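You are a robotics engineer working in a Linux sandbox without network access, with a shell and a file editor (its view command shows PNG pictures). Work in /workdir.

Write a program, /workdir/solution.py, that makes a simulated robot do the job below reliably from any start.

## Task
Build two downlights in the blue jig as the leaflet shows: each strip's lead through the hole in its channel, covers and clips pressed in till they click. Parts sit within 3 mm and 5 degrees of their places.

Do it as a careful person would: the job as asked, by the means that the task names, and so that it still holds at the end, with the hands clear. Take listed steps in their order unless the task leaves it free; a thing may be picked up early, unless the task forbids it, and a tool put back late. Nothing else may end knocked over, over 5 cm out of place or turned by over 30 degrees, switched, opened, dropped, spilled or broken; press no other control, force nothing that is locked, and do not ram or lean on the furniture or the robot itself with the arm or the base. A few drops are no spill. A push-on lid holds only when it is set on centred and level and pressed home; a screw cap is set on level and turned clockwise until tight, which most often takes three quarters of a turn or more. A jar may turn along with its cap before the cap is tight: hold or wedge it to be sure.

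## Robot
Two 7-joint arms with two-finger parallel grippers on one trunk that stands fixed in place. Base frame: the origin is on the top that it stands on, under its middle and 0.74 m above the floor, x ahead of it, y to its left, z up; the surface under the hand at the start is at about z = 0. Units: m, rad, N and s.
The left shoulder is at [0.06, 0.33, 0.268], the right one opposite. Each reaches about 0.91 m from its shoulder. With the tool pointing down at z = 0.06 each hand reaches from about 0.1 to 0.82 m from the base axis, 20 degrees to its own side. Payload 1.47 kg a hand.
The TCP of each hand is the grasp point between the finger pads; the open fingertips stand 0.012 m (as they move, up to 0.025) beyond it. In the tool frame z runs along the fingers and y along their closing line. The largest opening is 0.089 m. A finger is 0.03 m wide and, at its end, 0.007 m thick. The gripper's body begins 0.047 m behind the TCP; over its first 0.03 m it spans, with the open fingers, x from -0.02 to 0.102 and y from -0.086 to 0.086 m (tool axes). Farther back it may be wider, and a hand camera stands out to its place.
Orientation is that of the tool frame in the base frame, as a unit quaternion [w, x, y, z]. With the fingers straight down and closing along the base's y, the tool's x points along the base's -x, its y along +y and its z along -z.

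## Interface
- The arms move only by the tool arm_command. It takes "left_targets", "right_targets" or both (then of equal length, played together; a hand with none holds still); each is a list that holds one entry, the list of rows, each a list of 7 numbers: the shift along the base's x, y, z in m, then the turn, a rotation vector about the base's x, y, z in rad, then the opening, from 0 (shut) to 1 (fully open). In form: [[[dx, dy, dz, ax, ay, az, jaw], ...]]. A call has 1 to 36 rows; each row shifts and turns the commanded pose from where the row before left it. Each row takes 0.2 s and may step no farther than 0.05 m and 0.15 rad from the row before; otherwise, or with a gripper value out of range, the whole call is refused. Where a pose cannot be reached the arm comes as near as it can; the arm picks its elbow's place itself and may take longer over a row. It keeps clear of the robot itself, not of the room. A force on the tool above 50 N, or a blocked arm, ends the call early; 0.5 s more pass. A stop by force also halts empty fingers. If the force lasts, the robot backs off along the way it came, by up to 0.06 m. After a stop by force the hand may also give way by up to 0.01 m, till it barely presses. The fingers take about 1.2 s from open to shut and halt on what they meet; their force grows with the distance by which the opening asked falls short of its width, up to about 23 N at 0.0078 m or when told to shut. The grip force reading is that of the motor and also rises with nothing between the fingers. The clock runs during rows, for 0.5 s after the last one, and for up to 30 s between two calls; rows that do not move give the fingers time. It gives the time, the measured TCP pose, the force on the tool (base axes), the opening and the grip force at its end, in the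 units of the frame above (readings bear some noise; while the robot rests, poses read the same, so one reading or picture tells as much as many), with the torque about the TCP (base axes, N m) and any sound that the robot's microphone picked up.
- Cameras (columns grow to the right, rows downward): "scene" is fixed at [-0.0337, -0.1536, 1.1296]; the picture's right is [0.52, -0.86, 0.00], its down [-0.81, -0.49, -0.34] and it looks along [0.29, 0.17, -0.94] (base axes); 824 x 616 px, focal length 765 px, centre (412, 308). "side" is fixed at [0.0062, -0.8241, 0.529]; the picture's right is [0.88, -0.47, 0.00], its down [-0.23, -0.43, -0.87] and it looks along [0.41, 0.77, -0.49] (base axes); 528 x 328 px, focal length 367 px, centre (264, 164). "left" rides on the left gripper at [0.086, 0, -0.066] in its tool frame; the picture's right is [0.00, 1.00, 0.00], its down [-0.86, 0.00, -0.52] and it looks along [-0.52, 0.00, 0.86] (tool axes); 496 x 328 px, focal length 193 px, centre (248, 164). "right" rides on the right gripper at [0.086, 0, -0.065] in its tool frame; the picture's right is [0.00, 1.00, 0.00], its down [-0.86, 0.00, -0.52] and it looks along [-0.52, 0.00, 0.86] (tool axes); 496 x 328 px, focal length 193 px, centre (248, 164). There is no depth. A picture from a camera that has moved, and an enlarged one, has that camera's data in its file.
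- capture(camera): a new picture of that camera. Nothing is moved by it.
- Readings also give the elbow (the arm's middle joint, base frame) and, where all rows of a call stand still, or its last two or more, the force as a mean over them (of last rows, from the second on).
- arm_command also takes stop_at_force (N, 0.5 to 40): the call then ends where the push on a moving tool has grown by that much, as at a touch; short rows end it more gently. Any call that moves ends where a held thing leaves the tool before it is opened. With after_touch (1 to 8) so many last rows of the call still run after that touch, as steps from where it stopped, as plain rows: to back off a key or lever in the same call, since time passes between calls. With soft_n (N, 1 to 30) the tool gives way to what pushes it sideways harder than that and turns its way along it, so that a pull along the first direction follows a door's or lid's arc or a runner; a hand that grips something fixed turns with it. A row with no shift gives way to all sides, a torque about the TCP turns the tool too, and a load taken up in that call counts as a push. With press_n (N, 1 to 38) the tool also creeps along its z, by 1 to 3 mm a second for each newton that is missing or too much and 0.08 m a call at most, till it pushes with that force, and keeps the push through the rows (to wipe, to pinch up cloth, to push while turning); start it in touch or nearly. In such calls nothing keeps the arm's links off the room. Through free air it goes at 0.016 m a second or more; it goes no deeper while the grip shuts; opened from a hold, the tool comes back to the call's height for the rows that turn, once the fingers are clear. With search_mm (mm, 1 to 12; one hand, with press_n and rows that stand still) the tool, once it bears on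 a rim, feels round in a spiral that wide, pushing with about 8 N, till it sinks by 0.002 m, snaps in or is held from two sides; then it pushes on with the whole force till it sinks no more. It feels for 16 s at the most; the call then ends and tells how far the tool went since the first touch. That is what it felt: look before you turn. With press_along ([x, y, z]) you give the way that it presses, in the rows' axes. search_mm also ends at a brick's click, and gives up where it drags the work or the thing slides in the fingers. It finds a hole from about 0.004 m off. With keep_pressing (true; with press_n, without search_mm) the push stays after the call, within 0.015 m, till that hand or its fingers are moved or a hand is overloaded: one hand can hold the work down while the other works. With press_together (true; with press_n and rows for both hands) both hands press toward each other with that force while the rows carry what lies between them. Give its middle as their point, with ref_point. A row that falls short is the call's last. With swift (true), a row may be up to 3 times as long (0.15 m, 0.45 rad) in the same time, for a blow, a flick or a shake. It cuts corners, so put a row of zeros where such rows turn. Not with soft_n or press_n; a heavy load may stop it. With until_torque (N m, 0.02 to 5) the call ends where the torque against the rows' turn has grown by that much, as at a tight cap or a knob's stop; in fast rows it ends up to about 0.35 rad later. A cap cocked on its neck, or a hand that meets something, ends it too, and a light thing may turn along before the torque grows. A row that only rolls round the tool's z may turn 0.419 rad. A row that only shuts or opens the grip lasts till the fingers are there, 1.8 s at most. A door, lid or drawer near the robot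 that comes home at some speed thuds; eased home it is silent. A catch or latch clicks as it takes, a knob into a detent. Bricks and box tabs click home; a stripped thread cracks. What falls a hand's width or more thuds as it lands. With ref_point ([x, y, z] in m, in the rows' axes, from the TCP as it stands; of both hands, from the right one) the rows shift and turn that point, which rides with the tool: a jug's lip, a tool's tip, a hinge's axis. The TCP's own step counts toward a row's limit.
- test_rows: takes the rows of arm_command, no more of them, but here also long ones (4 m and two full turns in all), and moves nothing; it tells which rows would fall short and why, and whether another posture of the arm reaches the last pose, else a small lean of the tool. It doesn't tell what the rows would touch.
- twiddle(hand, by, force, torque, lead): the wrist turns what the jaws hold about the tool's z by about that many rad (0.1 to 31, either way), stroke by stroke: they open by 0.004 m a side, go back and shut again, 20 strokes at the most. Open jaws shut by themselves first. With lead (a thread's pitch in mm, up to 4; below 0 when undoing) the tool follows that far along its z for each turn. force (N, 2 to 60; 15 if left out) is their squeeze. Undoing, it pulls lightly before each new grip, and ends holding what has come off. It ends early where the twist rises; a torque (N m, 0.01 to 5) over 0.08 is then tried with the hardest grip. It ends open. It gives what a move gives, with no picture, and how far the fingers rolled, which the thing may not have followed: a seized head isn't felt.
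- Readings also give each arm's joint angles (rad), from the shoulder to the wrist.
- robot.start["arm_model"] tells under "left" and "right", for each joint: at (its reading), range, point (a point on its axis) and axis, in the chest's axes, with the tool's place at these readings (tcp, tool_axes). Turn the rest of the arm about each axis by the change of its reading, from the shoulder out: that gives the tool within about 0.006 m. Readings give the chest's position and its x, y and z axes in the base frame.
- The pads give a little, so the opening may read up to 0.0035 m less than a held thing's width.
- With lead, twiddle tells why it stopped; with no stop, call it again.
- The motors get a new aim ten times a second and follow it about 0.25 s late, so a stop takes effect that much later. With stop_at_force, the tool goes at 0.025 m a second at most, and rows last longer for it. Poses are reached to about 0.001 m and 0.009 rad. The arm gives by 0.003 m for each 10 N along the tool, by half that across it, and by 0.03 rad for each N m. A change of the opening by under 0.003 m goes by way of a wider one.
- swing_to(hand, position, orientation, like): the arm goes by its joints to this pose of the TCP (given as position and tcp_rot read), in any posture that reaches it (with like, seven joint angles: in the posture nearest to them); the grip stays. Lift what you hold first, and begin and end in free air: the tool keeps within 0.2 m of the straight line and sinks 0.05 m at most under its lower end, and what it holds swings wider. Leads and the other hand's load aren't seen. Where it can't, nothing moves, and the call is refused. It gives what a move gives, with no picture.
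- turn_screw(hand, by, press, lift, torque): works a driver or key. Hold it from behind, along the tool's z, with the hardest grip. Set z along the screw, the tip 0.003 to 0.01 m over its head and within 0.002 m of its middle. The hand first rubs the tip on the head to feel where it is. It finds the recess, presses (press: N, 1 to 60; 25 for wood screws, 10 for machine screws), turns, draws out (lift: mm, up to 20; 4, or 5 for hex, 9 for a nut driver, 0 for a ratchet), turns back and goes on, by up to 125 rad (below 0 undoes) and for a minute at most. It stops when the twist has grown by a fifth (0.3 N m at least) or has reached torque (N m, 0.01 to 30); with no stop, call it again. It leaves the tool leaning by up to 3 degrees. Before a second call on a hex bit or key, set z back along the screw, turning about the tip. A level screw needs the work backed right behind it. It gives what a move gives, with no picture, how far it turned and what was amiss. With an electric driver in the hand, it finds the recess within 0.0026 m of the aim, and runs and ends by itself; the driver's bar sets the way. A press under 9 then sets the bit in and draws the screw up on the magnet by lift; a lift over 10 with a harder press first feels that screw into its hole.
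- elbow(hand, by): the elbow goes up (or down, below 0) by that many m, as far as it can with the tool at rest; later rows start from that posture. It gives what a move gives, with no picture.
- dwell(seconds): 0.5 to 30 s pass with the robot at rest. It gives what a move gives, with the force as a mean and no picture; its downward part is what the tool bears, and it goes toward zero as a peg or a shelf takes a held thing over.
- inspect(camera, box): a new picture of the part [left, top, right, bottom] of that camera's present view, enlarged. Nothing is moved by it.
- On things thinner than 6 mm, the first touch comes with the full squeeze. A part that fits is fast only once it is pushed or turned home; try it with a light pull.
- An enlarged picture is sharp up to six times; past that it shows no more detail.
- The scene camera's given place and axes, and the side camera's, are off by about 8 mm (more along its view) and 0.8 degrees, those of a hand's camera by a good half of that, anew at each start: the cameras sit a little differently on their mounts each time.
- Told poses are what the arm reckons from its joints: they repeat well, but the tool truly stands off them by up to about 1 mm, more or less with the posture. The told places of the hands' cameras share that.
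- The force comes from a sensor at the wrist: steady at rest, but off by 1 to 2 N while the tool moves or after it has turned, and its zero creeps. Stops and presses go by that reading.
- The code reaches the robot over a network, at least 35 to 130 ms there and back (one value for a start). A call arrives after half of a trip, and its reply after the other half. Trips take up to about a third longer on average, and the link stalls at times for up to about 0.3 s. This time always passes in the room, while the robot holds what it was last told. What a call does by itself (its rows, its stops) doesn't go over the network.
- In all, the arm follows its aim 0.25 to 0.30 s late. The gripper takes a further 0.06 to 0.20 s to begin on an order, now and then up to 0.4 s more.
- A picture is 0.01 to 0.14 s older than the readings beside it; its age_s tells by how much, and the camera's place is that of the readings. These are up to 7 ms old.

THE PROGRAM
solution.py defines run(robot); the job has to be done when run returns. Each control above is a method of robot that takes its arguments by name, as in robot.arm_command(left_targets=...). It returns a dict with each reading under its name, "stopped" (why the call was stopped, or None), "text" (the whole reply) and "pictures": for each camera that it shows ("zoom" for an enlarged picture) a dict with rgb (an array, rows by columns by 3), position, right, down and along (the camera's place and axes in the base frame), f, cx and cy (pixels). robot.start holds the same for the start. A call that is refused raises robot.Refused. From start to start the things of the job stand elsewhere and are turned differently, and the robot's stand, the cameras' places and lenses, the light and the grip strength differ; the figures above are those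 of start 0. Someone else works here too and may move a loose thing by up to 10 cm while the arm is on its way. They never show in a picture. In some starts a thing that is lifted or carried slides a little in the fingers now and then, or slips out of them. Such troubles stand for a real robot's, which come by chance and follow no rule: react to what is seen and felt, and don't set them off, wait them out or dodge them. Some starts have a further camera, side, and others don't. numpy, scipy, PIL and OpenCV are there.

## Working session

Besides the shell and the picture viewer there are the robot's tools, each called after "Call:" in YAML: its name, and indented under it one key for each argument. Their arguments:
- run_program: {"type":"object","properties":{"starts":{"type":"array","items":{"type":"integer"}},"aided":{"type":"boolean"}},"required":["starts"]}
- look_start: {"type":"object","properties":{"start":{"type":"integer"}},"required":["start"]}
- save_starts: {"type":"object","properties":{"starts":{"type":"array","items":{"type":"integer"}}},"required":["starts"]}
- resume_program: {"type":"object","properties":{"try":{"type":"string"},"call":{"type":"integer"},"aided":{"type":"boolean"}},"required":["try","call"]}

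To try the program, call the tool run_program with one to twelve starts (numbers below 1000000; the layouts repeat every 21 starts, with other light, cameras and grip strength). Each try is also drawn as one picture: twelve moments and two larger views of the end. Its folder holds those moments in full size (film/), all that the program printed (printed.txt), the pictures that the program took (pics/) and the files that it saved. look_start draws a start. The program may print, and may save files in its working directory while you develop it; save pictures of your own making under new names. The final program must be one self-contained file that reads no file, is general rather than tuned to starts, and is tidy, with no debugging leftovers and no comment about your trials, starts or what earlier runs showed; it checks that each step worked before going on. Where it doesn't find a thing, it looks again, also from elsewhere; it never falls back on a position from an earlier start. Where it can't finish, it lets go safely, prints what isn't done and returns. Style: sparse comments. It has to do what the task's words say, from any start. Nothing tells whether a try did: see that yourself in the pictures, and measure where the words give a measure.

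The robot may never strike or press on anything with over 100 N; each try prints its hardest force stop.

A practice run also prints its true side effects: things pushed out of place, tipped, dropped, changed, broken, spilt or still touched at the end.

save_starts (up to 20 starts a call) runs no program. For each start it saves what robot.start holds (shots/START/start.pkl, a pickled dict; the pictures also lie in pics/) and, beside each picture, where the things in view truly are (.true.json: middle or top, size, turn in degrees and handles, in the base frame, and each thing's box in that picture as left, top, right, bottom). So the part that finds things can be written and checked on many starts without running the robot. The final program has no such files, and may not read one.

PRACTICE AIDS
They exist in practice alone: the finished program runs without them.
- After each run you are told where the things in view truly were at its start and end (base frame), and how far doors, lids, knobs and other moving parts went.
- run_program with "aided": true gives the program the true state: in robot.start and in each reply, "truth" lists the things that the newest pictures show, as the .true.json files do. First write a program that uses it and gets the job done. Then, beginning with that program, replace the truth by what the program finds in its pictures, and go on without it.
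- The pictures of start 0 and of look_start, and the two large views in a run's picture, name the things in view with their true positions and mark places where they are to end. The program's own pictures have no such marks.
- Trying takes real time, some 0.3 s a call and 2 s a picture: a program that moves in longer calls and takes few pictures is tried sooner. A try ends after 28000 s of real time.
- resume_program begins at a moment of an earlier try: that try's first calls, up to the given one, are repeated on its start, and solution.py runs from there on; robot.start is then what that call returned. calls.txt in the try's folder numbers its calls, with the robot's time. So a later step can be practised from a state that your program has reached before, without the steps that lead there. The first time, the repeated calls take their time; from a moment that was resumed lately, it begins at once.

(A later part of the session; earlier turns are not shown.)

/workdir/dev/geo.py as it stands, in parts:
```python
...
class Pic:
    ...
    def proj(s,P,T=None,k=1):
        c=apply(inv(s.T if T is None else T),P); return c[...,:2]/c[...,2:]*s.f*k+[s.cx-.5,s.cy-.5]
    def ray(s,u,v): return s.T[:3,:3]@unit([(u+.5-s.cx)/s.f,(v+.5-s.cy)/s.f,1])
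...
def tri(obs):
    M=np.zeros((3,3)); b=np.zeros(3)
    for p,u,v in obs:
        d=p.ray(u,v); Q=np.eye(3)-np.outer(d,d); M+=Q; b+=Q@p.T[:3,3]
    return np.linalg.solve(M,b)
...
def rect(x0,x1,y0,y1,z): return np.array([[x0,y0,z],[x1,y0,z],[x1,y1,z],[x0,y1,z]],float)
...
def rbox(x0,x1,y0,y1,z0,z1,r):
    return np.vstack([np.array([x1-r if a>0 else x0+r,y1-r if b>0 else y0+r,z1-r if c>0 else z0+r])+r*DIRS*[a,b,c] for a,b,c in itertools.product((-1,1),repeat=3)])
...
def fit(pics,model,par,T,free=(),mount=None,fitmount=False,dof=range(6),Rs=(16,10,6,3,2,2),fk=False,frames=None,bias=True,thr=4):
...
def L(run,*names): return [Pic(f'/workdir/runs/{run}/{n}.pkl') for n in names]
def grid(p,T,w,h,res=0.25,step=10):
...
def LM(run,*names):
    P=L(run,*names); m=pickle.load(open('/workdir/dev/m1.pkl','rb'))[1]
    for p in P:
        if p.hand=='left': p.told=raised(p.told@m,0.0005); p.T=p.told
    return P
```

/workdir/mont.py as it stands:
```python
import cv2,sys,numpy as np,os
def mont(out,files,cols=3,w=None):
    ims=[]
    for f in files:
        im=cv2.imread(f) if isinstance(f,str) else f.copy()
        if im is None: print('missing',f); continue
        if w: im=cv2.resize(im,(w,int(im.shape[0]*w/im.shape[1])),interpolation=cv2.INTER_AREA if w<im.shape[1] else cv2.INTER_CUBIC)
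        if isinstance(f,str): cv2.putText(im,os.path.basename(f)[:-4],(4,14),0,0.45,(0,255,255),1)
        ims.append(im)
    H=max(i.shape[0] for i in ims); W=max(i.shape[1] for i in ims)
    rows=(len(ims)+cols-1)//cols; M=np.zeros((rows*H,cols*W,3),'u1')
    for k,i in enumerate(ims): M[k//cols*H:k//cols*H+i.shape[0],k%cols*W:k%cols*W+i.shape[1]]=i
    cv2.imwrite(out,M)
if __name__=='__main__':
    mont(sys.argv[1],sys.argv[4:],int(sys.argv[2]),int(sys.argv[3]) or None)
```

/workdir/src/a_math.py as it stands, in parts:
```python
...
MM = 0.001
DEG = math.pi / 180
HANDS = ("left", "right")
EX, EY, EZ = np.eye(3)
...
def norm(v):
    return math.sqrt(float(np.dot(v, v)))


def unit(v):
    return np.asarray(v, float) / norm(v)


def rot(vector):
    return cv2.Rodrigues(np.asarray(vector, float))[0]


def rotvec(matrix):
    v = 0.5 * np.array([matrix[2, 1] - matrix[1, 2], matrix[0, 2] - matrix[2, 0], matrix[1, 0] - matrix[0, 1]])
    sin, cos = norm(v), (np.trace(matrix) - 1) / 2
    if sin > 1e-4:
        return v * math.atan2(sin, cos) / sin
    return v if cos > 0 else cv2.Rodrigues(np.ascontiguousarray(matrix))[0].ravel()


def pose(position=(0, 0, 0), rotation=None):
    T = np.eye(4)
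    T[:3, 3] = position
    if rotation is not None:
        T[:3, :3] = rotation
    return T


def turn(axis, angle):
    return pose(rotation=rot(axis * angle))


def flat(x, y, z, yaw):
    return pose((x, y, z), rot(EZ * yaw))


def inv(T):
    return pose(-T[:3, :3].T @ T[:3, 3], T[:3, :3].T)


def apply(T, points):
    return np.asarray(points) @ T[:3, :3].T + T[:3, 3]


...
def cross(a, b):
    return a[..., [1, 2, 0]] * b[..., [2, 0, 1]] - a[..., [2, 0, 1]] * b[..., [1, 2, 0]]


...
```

View /workdir/v/a.png

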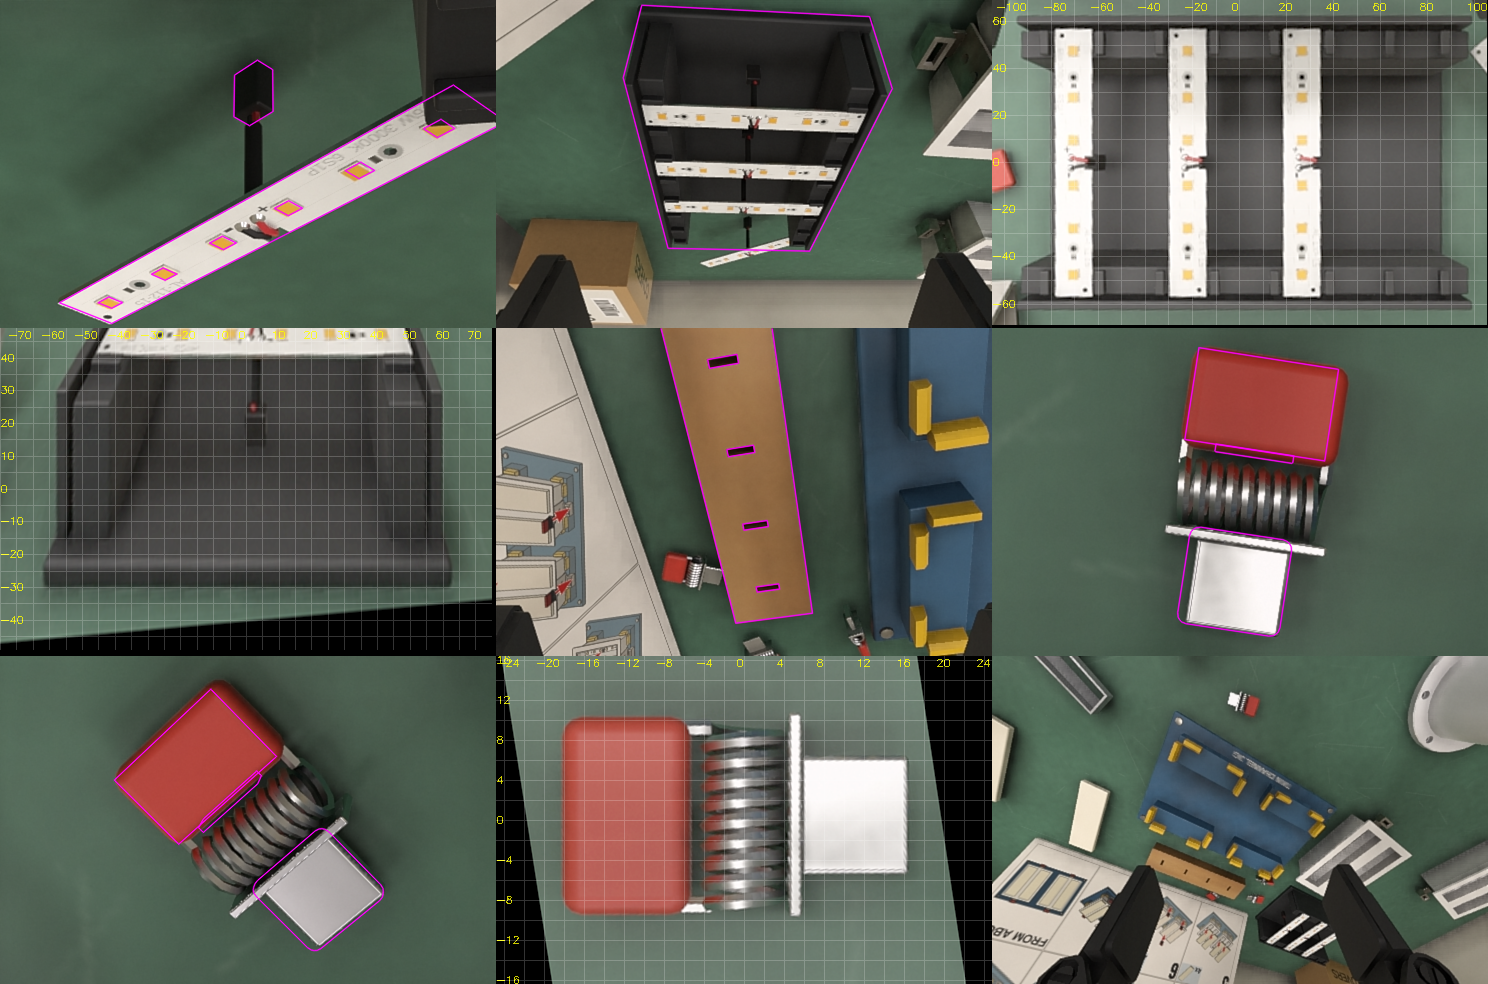

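```bash
cd /workdir/dev; cat >> geo.py <<'EOF'
def SP(i,cam='scene'):
    d=pickle.load(open(f'/workdir/shots/{i}/start.pkl','rb')); p=dict(d['pictures'][cam],hand=cam,last=d); pickle.dump(p,open('/tmp/x.pkl','wb')); q=Pic('/tmp/x.pkl'); q.start=d; return q
EOF
cat > g5.py <<'EOF'
from geo import *
ims=[]
P=LM('003_start1','c_top_z6','c_a_z6')+LM('004_start1','jig_2_z2','jig_3_z2')
def clip(w,t,x0,x1,r,fw,fh,f0,f1,bw,bt,b0): return [(rbox(x0,x1,-w,w,-t,t,r),'red',1),(rect(f0,f1,-fw,fw,fh),'bright',1),(rect(b0,f0,-bw,bw,bt),'bright',1)]
for p in P[:2]:
    TC,_,cp=fit([p],clip,dict(w=10,t=2.5,x0=4.5,x1=17.5,r=2,fw=10,fh=4.5,f0=-6.5,f1=-5.5,bw=5.8,bt=1.2,b0=-17.5),flat(.199,.106,.0045,102*DEG),free='x0 r fw f0 f1 bw b0'.split(),dof=[0,1,2,5],Rs=(20,12,7,7,5,3,2),bias=False)
S=[SP(i) for i in range(4)]
def plane(p,a,b): n=unit(np.cross(p.ray(*a),p.ray(*b))); return n,n@p.T[:3,3]
pl=[plane(S[0],(320,495),(95,600)),plane(S[1],(311,302),(56,120)),plane(S[2],(290,442),(0,494))]
for z in (0,.1,.3,.6): print(z,np.linalg.lstsq(np.array([n[:2] for n,d in pl]),np.array([d-n[2]*z for n,d in pl]),rcond=None)[0])
print('block front',tri([(S[0],351,443),(S[1],353,315),(S[2],325,393),(S[3],528,434)]),'pole foot',tri([(S[0],320,495),(S[1],315,303),(S[2],292,442)]))
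# gripper seen from the other hand
for n,ax in (('s_-90_z1',0),('s_0_z1',1)):
    p=L('004_start1',n)[0]; T=p.tool['left']
    F=T@pose([0,0,-.04],np.array([[0,1,0],[0,0,1],[1,0,0.]] if ax==0 else [[1,0,0],[0,0,1],[0,-1,0.]]).T)
    ims.append(grid(p,F,124,82,.5))
p=LM('004_start1','c_90_z6')[0]; ims.append(grid(p,p.tool['right']@pose([0.008,0,.012],np.array([[0,1,0],[0,0,1],[1,0,0.]]).T),31,20.5,.125,2))
p=LM('004_start1','jig_4_z1')[0]; ims.append(grid(p,flat(.6,.17,0,np.pi/2),372,246,1.5,50))
ims.append(LM('004_start1','jig_1_z1')[0].rgb[...,::-1]); ims.append(LM('004_start1','holder_z1')[0].rgb[...,::-1])
ims+=[SP(i,'side').rgb[:,:496,::-1] for i in (1,9,12)]
mont('../v/a.png',ims,3)
EOF
python3 g5.py
```

```text
med [(258, 0.19)] bias 0.0 k 1.0
 T [0.1992 0.1068 0.004 ] [  0.       0.     101.4636] mount [0. 0. 0.] [0. 0. 0.]
  {'w': 10.0, 't': 2.5, 'x0': 4.61, 'x1': 17.5, 'r': 2.05, 'fw': 9.86, 'fh': 4.5, 'f0': -6.36, 'f1': -5.52, 'bw': 5.67, 'bt': 1.2, 'b0': -17.25}
med [(263, 0.2)] bias 0.0 k 1.0
 T [0.199  0.1067 0.0049] [  0.       0.     101.5679] mount [0. 0. 0.] [0. 0. 0.]
  {'w': 10.0, 't': 2.5, 'x0': 4.57, 'x1': 17.5, 'r': 2.09, 'fw': 9.98, 'fh': 4.5, 'f0': -6.17, 'f1': -5.09, 'bw': 5.65, 'bt': 1.2, 'b0': -17.06}
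0 [ 0.0707 -0.0256]
0.1 [ 0.0418 -0.0235]
0.3 [-0.0159 -0.0195]
0.6 [-0.1025 -0.0134]
block front [ 0.0818 -0.0021  0.1301] pole foot [ 0.0043 -0.0064  0.1411]
```

View /workdir/v/a.png

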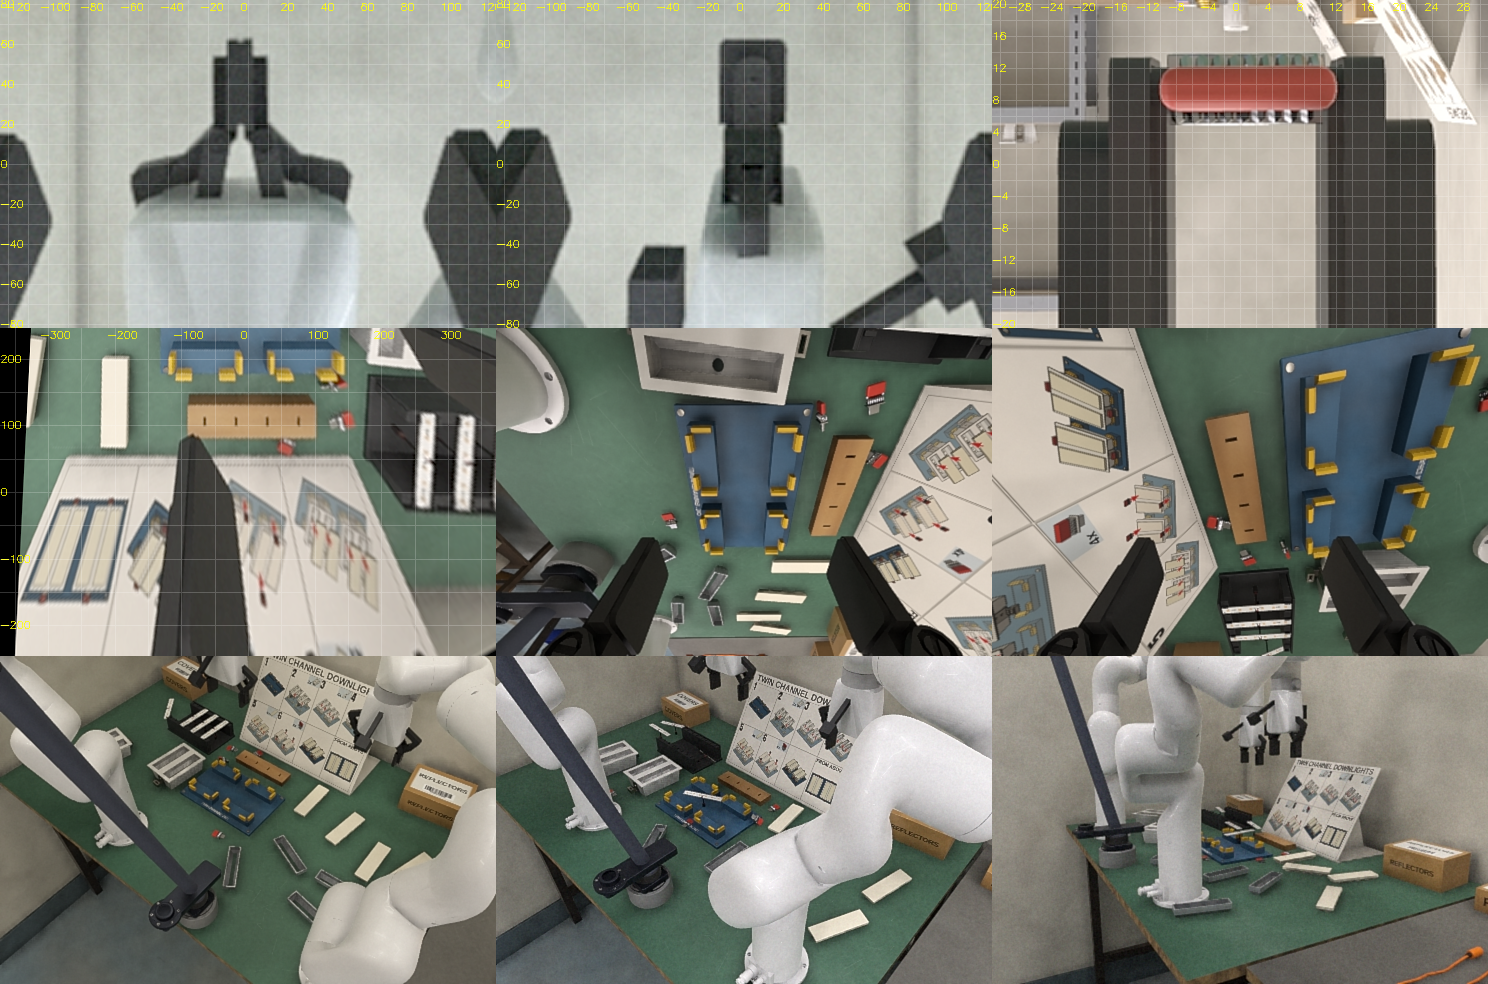

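```bash
cd /workdir
cat > src/b_shapes.py <<'EOF'


# ---------------------------------------------------------------- solids

class Boxes:
    """A set of oriented boxes."""

    def __init__(self, centre, axes, half):
        self.centre, self.axes, self.half = centre, axes, half

    @staticmethod
    def of(*spans):
        """Each span is (x0, x1, y0, y1, z0, z1) in millimetres."""
        s = np.array(spans, float).reshape(-1, 3, 2) * MM
        return Boxes(s.mean(2), np.tile(np.eye(3), (len(s), 1, 1)), np.abs(s[..., 1] - s[..., 0]) / 2)

    @staticmethod
    def join(sets):
        sets = [Boxes.of(), *sets]
        return Boxes(*(np.concatenate([getattr(s, name) for s in sets]) for name in ("centre", "axes", "half")))

    def at(self, T):
        return Boxes(apply(T, self.centre), T[:3, :3] @ self.axes, self.half)

    def grown(self, by):
        return Boxes(self.centre, self.axes, np.maximum(self.half + by, 1e-5))

    def near(self, point, radius):
        keep = self.distances(np.array([point]))[:, 0] < radius
        return Boxes(self.centre[keep], self.axes[keep], self.half[keep])

    def corners(self):
        signs = np.array(list(itertools.product((-1, 1), repeat=3)))
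        return (self.centre[:, None] + (signs * self.half[:, None]) @ self.axes.transpose(0, 2, 1)).reshape(-1, 3)

    def reach(self):
        return (np.abs(self.axes) @ self.half[..., None])[..., 0]

    def lowest(self):
        return float((self.centre - self.reach())[:, 2].min())

    def distances(self, points):
        out = np.maximum(np.abs((points - self.centre[:, None]) @ self.axes) - self.half[:, None], 0)
        return np.sqrt((out * out).sum(2))

    def gap(self, other, enough=0.02):
        """A lower bound of the distance between two sets; negative where they overlap."""
        offset = other.centre - self.centre[:, None]
        i, j = np.nonzero((np.abs(offset) - self.reach()[:, None] - other.reach()).max(2) < enough)
        if not len(i):
            return enough
        a, b = self.axes[i].transpose(0, 2, 1), other.axes[j].transpose(0, 2, 1)
        lines = np.concatenate([a, b, cross(a[:, :, None], b[:, None]).reshape(-1, 9, 3) + 1e-9], 1)
        lines /= np.linalg.norm(lines, axis=2, keepdims=True)
        gaps = (np.abs(lines @ offset[i, j, :, None]) - np.abs(lines @ self.axes[i]) @ self.half[i, :, None]
                - np.abs(lines @ other.axes[j]) @ other.half[j, :, None])
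        return min(enough, float(gaps.max(1).min()))

    def hide(self, eye, points):
        """Which of the points are hidden from the eye."""
        origin = (eye - self.centre[:, None]) @ self.axes
        slope = 1 / ((points - eye) @ self.axes + 1e-12)
        middle, spread = -origin * slope, self.half[:, None] * np.abs(slope)
        low, high = middle - spread, middle + spread
        enter = np.maximum(np.maximum(low[..., 0], low[..., 1]), low[..., 2])
        leave = np.minimum(np.minimum(high[..., 0], high[..., 1]), high[..., 2])
        return ((enter < leave) & (enter < 1) & (enter > 0)).any(0)


def ring(x0, x1, y0, y1, z):
    return np.array([[x0, y0, z], [x1, y0, z], [x1, y1, z], [x0, y1, z]], float)


def block(x0, x1, y0, y1, z0, z1, radius=0):
    corners = np.vstack([ring(x0, x1, y0, y1, z0), ring(x0, x1, y0, y1, z1)])
    if not radius:
        return corners
    bulge = np.array([unit(d) for d in itertools.product((0, 1), repeat=3) if any(d)]) - 1
    return (corners[:, None] + np.sign(corners - corners.mean(0))[:, None] * bulge * radius).reshape(-1, 3)


def disc(x, y, z, radius):
    return np.array([[x + radius * math.cos(a), y + radius * math.sin(a), z] for a in np.arange(12) * 30 * DEG])


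BRIGHT = np.array([1, 1, 1]) / 3
YELLOW = np.array([0.5, 0.5, -1])
RED = np.array([1, -0.7, -0.3])
GREEN = np.array([-0.6, 1, -0.2])
SIDES = (-1, 1)


class Shape:
    """Solids for clearance, and convex outlines: (corners, the colour that is stronger inside, facing)."""

    def __init__(self, name, boxes, outlines=()):
        self.name, self.boxes = name, boxes
        self.outlines = [(np.array(corners) * MM, colour, facing) for corners, colour, facing in outlines]
        self.corners = boxes.corners()
        self.radius = float(np.linalg.norm(self.corners, axis=1).max())
        self.core = boxes.grown(-0.7 * MM)


def jig_shape():
    spans, outlines = [(-84.5, 84.5, -130.5, 130.5, 0, 10)], []
    profile = ((0, 30), (7.3, 30), (7.3, 41.3), (3.5, 41.3), (0, 36.1))
    for nest, i in itertools.product((-65, 65), SIDES):
        spans.append((i * 35, i * 67, nest - 46, nest + 46, 10, 30))
        spans.append((i * 72.5, i * 81, nest * 1.81, nest * 1.94, 10, 12))
        for j in SIDES:
            spans.append((i * 60.5, i * 67.8, nest + j * 18, nest + j * 38, 30, 41.3))
            spans.append((i * 38, i * 60, nest + j * 39.5, nest + j * 46.8, 30, 41.3))
            outlines.append([(i * (60.6 + u), nest + j * y, z) for u, z in profile for y in (18.1, 37.9)])
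            outlines.append([(i * x, nest + j * (39.6 + u), z) for u, z in profile for x in (38, 59.8)])
    return Shape("jig", Boxes.of(*spans), [(corners, YELLOW, None) for corners in outlines])


def leaflet_shape():
    slope = turn(EY, -LEAFLET_SLOPE)
    face = apply(slope, ring(0, 310, -215, 215, 0))
    boxes = Boxes.join([Boxes.of((0, 312, -217, 217, -12, 2)).at(slope), Boxes.of((90, 270, -217, 217, 0, 120))])
    return Shape("leaflet", boxes, [(face, BRIGHT, None)])


LEAFLET_SLOPE = 55 * DEG
JIG = jig_shape()
LEAFLET = leaflet_shape()
HOLDER = Shape("clip holder", Boxes.of((-23.2, 23.2, -90, 90, 0, 18)), [(block(-23.2, 23.2, -90, 90, 0, 18), RED, None)])
RACK = Shape(
    "rack",
    Boxes.of((-62, 62, -97, 97, 0, 8), *[(s * 43, s * 62, -97, 97, 8, 56) for s in SIDES]),
    [(block(s * 44, s * 61.3, -96.6, 96.6, 0, 55.3), -GREEN, None) for s in SIDES]
    + [(block(-61.3, 61.3, -96.6, 96.6, 0, 7), -GREEN, None)])
HOUSING = Shape(
    "housing",
    Boxes.of((-62, 62, -41, 41, 0, 24), (-61, 61, -10, 10, 24, 48),
             *[span for s in SIDES for span in (
                 (-70.5, 70.5, s * 42, s * 52, 44, 48), (s * 61, s * 70.5, -52, 52, 44, 48),
                 (-65, 65, s * 42, s * 45, 20, 44), (s * 61, s * 65, -45, 45, 20, 44),
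                 (s * 76.5, s * 87.5, -10.5, 10.5, 8, 20), (s * 60, s * 77, -8, 8, 8, 12))]),
    [(ring(-70.5, 70.5, -52, 52, 48), BRIGHT, EZ)] + [(ring(-61, 61, s * 10, s * 42, 48), -BRIGHT, EZ) for s in SIDES])
STRIP = Shape(
    "strip",
    Boxes.of((-56, 56, -7.5, 7.5, -1.6, 0), (-1.6, 1.6, -1.6, 1.6, -28, -1.6), (-3.5, 3.5, -2.5, 2.5, -39.6, -28)),
    [(ring(-56, 56, -7.5, 7.5, 0), BRIGHT, EZ), (block(-3.5, 3.5, -2.5, 2.5, -39.4, -28), -BRIGHT, None),
     (np.vstack([disc(0, 0, -26, 1.6)[::2], disc(0, 0, -3, 1.6)[::2]]), -BRIGHT, None)]
    + [(ring(x - 2, x + 2, -2, 2, 0.6), YELLOW, EZ) for x in 18.7 * (np.arange(6) - 2.5)])
REFLECTOR = Shape(
    "reflector",
    Boxes.of((-56, 56, -8, 8, -21, -19),
             *[span for s in SIDES for span in (
                 (-60.5, 60.5, s * 13.5, s * 15.5, -12, 0), (s * 58.5, s * 60.5, -15.5, 15.5, -12, 0),
                 (-58, 58, s * 8, s * 12, -17, -12))]),
    [(ring(-60.5, 60.5, -15.5, 15.5, 0), BRIGHT, EZ), (ring(-58.5, 58.5, -13.5, 13.5, 0), -BRIGHT, EZ)])
COVER = Shape(
    "cover",
    Boxes.of((-63.5, 63.5, -18.5, 18.5, -8, 0), (-57.5, 57.5, -12.5, 12.5, -14, -8)),
    [(block(-63.5, 63.5, -18.5, 18.5, -8, 0, 2), BRIGHT, None)])
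CLIP = Shape(
    "clip",
    Boxes.of((-2.5, 2.5, -10, 10, 4.5, 17.5), (-4.5, 4.5, -10, 10, -6.4, 3), (-1.2, 1.2, -5.7, 5.7, -17.4, -6.4)),
    [(block(-2.5, 2.5, -10, 10, 4.6, 17.5, 2), RED, None), (block(-1.2, 1.2, -5.7, 5.7, -17.3, -6.4), None, None),
     (block(-4.5, 4.5, -10, 10, -6.4, -5.3), None, None)])


class Thing:
    def __init__(self, shape, T):
        self.shape, self.T = shape, T

    @property
    def position(self):
        return self.T[:3, 3]

    @property
    def boxes(self):
        return self.shape.boxes.at(self.T)


# ---------------------------------------------------------------- the robot's build

FULL_OPENING = 0.0889


def fingertip(opening):
    """How far the fingertips stand beyond the TCP; the fingers swing on 55 mm links."""
    return math.sqrt(0.055 ** 2 - (opening / 2 - 0.009) ** 2) - 0.0299


def finger_boxes(opening, inner=None):
    """The fingers; with inner, all that they sweep between the two openings."""
    y, tip = opening / 2 / MM, fingertip(opening) / MM
    y0 = y if inner is None else inner / 2 / MM
    return Boxes.of(*[span for s in SIDES for span in (
        (-16, 16, s * y0, s * (y + 6.7), tip - 42, tip), (-8.5, 8.5, s * y0, s * (y + 13.7), tip - 42, tip - 7.5))])


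def palm_boxes(opening):
    y, tip = opening / 2 / MM, fingertip(opening) / MM
    return Boxes.of(
        (-20, 20, -48, 48, -77, -47), (-38, 38, -52, 52, -150, -77),
        (72, 122, -19, 19, -112, -57), (30, 108, -10, 10, -175, -95),
        *[span for s in SIDES for span in (
            (-15, 15, s * (y + 1), s * (y + 22), tip - 54, tip - 40),
            (-15, 15, s * 10, s * max(y + 40, 55), tip - 105, tip - 52))])


STAND = Boxes.join([
    Boxes.of((-48, 48, -48, 48, 0, 100), (-110, 85, -30, 30, 95, 135)),
    Boxes.of((-22, 22, -22, 22, 0, 900)).at(pose((0.005, 0, 0.13), rot(EY * -12 * DEG)))])
ARM_FOOT = Boxes.join(
    Boxes.of((-63, 63, -26, 26, 0, 12), (-46, 46, -19, 19, 12, 150), (-58, 58, -24, 24, 150, 220)).at(turn(EZ, a * DEG))
    for a in (0, 45, 90, 135))


class Chain:
    """Kinematics of one arm."""

    def __init__(self, start, hand):
        model = start["arm_model"][hand]
        chest = pose(start["chest position"], rot(rotvec(np.array(start["chest axes"]).T)))
        self.at = np.array(model["at"])
        margin = np.array([0.15, 0.1, 0.15, 0.06, 0.15, 0.12, 0.2])
        self.low, self.high = np.array(model["range"]).T + [margin, -margin]
        self.points = apply(chest, model["point"])
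        self.axes = np.array([unit(chest[:3, :3] @ a) for a in model["axis"]])
        u, _, v = np.linalg.svd(np.array(model["tool_axes"]).T)
        self.tool = chest @ pose(model["tcp"], u @ v)
        self.shoulder = self.points[0]

    def forward(self, q):
        R, t = np.eye(3), np.zeros(3)
        points, axes = np.empty((7, 3)), np.empty((7, 3))
        for i, change in enumerate(q - self.at):
            points[i], axes[i] = R @ self.points[i] + t, R @ self.axes[i]
            R = R @ rot(self.axes[i] * change)
            t = points[i] - R @ self.points[i]
        return pose(t, R) @ self.tool, points, axes

    def solve(self, goal, q, swivel=None):
        """Joint angles for a tool pose, from q on; swivel is the wished roll of the upper arm."""
        q = np.clip(q, self.low, self.high)
        last = math.inf
        for i in range(30):
            T, points, axes = self.forward(q)
            error = np.concatenate([goal[:3, 3] - T[:3, 3], 0.3 * rotvec(goal[:3, :3] @ T[:3, :3].T)])
            pull = np.zeros(7)
            if swivel is not None and i < 5:
                pull[2] = swivel - q[2]
            elif norm(error) < 5e-4:
                return q
            elif i > 7 and norm(error) > 0.93 * last:
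                break
            last = norm(error)
            J = np.vstack([cross(axes, T[:3, 3] - points).T, 0.3 * axes.T])
            for _ in range(2):
                step = pull + J.T @ np.linalg.solve(J @ J.T + 2e-4 * np.eye(6), error - J @ pull)
                stuck = ((q <= self.low) & (step < 0)) | ((q >= self.high) & (step > 0))
                if not stuck.any():
                    break
                J[:, stuck] = 0
            q = np.clip(q + step * min(1, 0.6 / (np.abs(step).max() + 1e-9)), self.low, self.high)
        return None

    def postures(self, goal):
        """Postures that reach a tool pose, the plain elbow-up one first."""
        wrist = goal[:3, 3] - 0.247 * goal[:3, 2] - self.shoulder
        if norm(wrist) > 0.715:
            return
        bearing = math.atan2(wrist[1], wrist[0]) * self.axes[0, 2]
        for swivel, roll in ((0, 0), (0, 1.3), (0, -1.3), (0.8, 0), (-0.8, 0), (0, 2.7), (0, -2.7)):
            q = np.array([bearing - swivel, -0.3, swivel, 2.3, roll, 1.1 if abs(roll) < 2 else -0.9, 0])
            T, _, axes = self.forward(q)
            M = T[:3, :3].T @ goal[:3, :3]
            q[6] = math.atan2(M[1, 0] - M[0, 1], M[0, 0] + M[1, 1]) * (axes[6] @ T[:3, 2])
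            q = self.solve(goal, q, swivel)
            if q is not None and q[3] > 0.65:
                yield q

    def body(self, q):
        """The tool's pose, and spheres (centres, radii) round the links from the shoulder out."""
        T, p, a = self.forward(q)
        upper, fore = p[2] - p[1], a[4] * np.sign(a[4] @ (p[3] - p[4]))
        side = [a[i] * np.sign(self.axes[0, 2] * k) for i, k in ((1, 1), (3, 1), (5, 1))]
        spheres = [(p[1], 0.066), (p[1] + 0.06 * a[1], 0.062), (p[1] + 0.06 * a[1] + 0.25 * upper, 0.06),
                   (p[1] + 0.5 * upper + 0.02 * a[1], 0.062), (p[1] + 0.75 * upper, 0.056),
                   (p[3], 0.06), (p[3] - 0.06 * a[3], 0.056), (p[4] + 0.28 * fore - 0.05 * a[3], 0.056),
                   (p[4] + 0.22 * fore, 0.056), (p[4] + 0.16 * fore, 0.052), (p[4] + 0.1 * fore + 0.03 * a[5], 0.048),
                   (p[4] + 0.05 * fore + 0.045 * a[5], 0.042), (p[4] + 0.04 * a[5], 0.046), (p[4], 0.052)]
        spheres += [(T[:3, 3] - back * T[:3, 2], 0.048) for back in (0.255, 0.215, 0.17)]
        return T, np.array([s[0] for s in spheres]), np.array([s[1] for s in spheres])
EOF
cd dev; cat > g6.py <<'EOF'
from geo import *
exec(open('../src/b_shapes.py').read())
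ims=[]
for i,c in ((1,'scene'),(3,'scene'),(12,'side'),(10,'scene')):
    p=SP(i,c); im=np.ascontiguousarray(p.rgb[...,::-1])
    for h in HANDS:
        ch=Chain(p.start,h); T,C,R=ch.body(ch.at)
        for cc,r in zip(C,R):
            uv=p.proj(cc); cv2.circle(im,(int(uv[0]),int(uv[1])),int(r*p.f/apply(inv(p.T),cc)[2]),(255,0,255),1)
        for B in (palm_boxes(.0889).at(T),STAND):
            for k in B.corners().reshape(-1,8,3): cv2.polylines(im,[cv2.convexHull(p.proj(k).astype('i4'))],True,(0,255,255),1)
    ims.append(im)
mont('../v/a.png',ims,2,740)
S=[SP(i) for i in range(4)]
print('TL',tri([(S[1],717,247),(S[2],501,3),(S[3],324,90)]),'TR',tri([(S[1],666,469),(S[2],749,148),(S[3],557,61)]),'BL',tri([(S[1],590,262),(S[0],335,146)]))
EOF
python3 g6.py
```

```text
TL [0.7258 0.2595 0.224 ] TR [ 0.7208 -0.1719  0.2433] BL [ 0.609   0.4125 -0.241 ]
```

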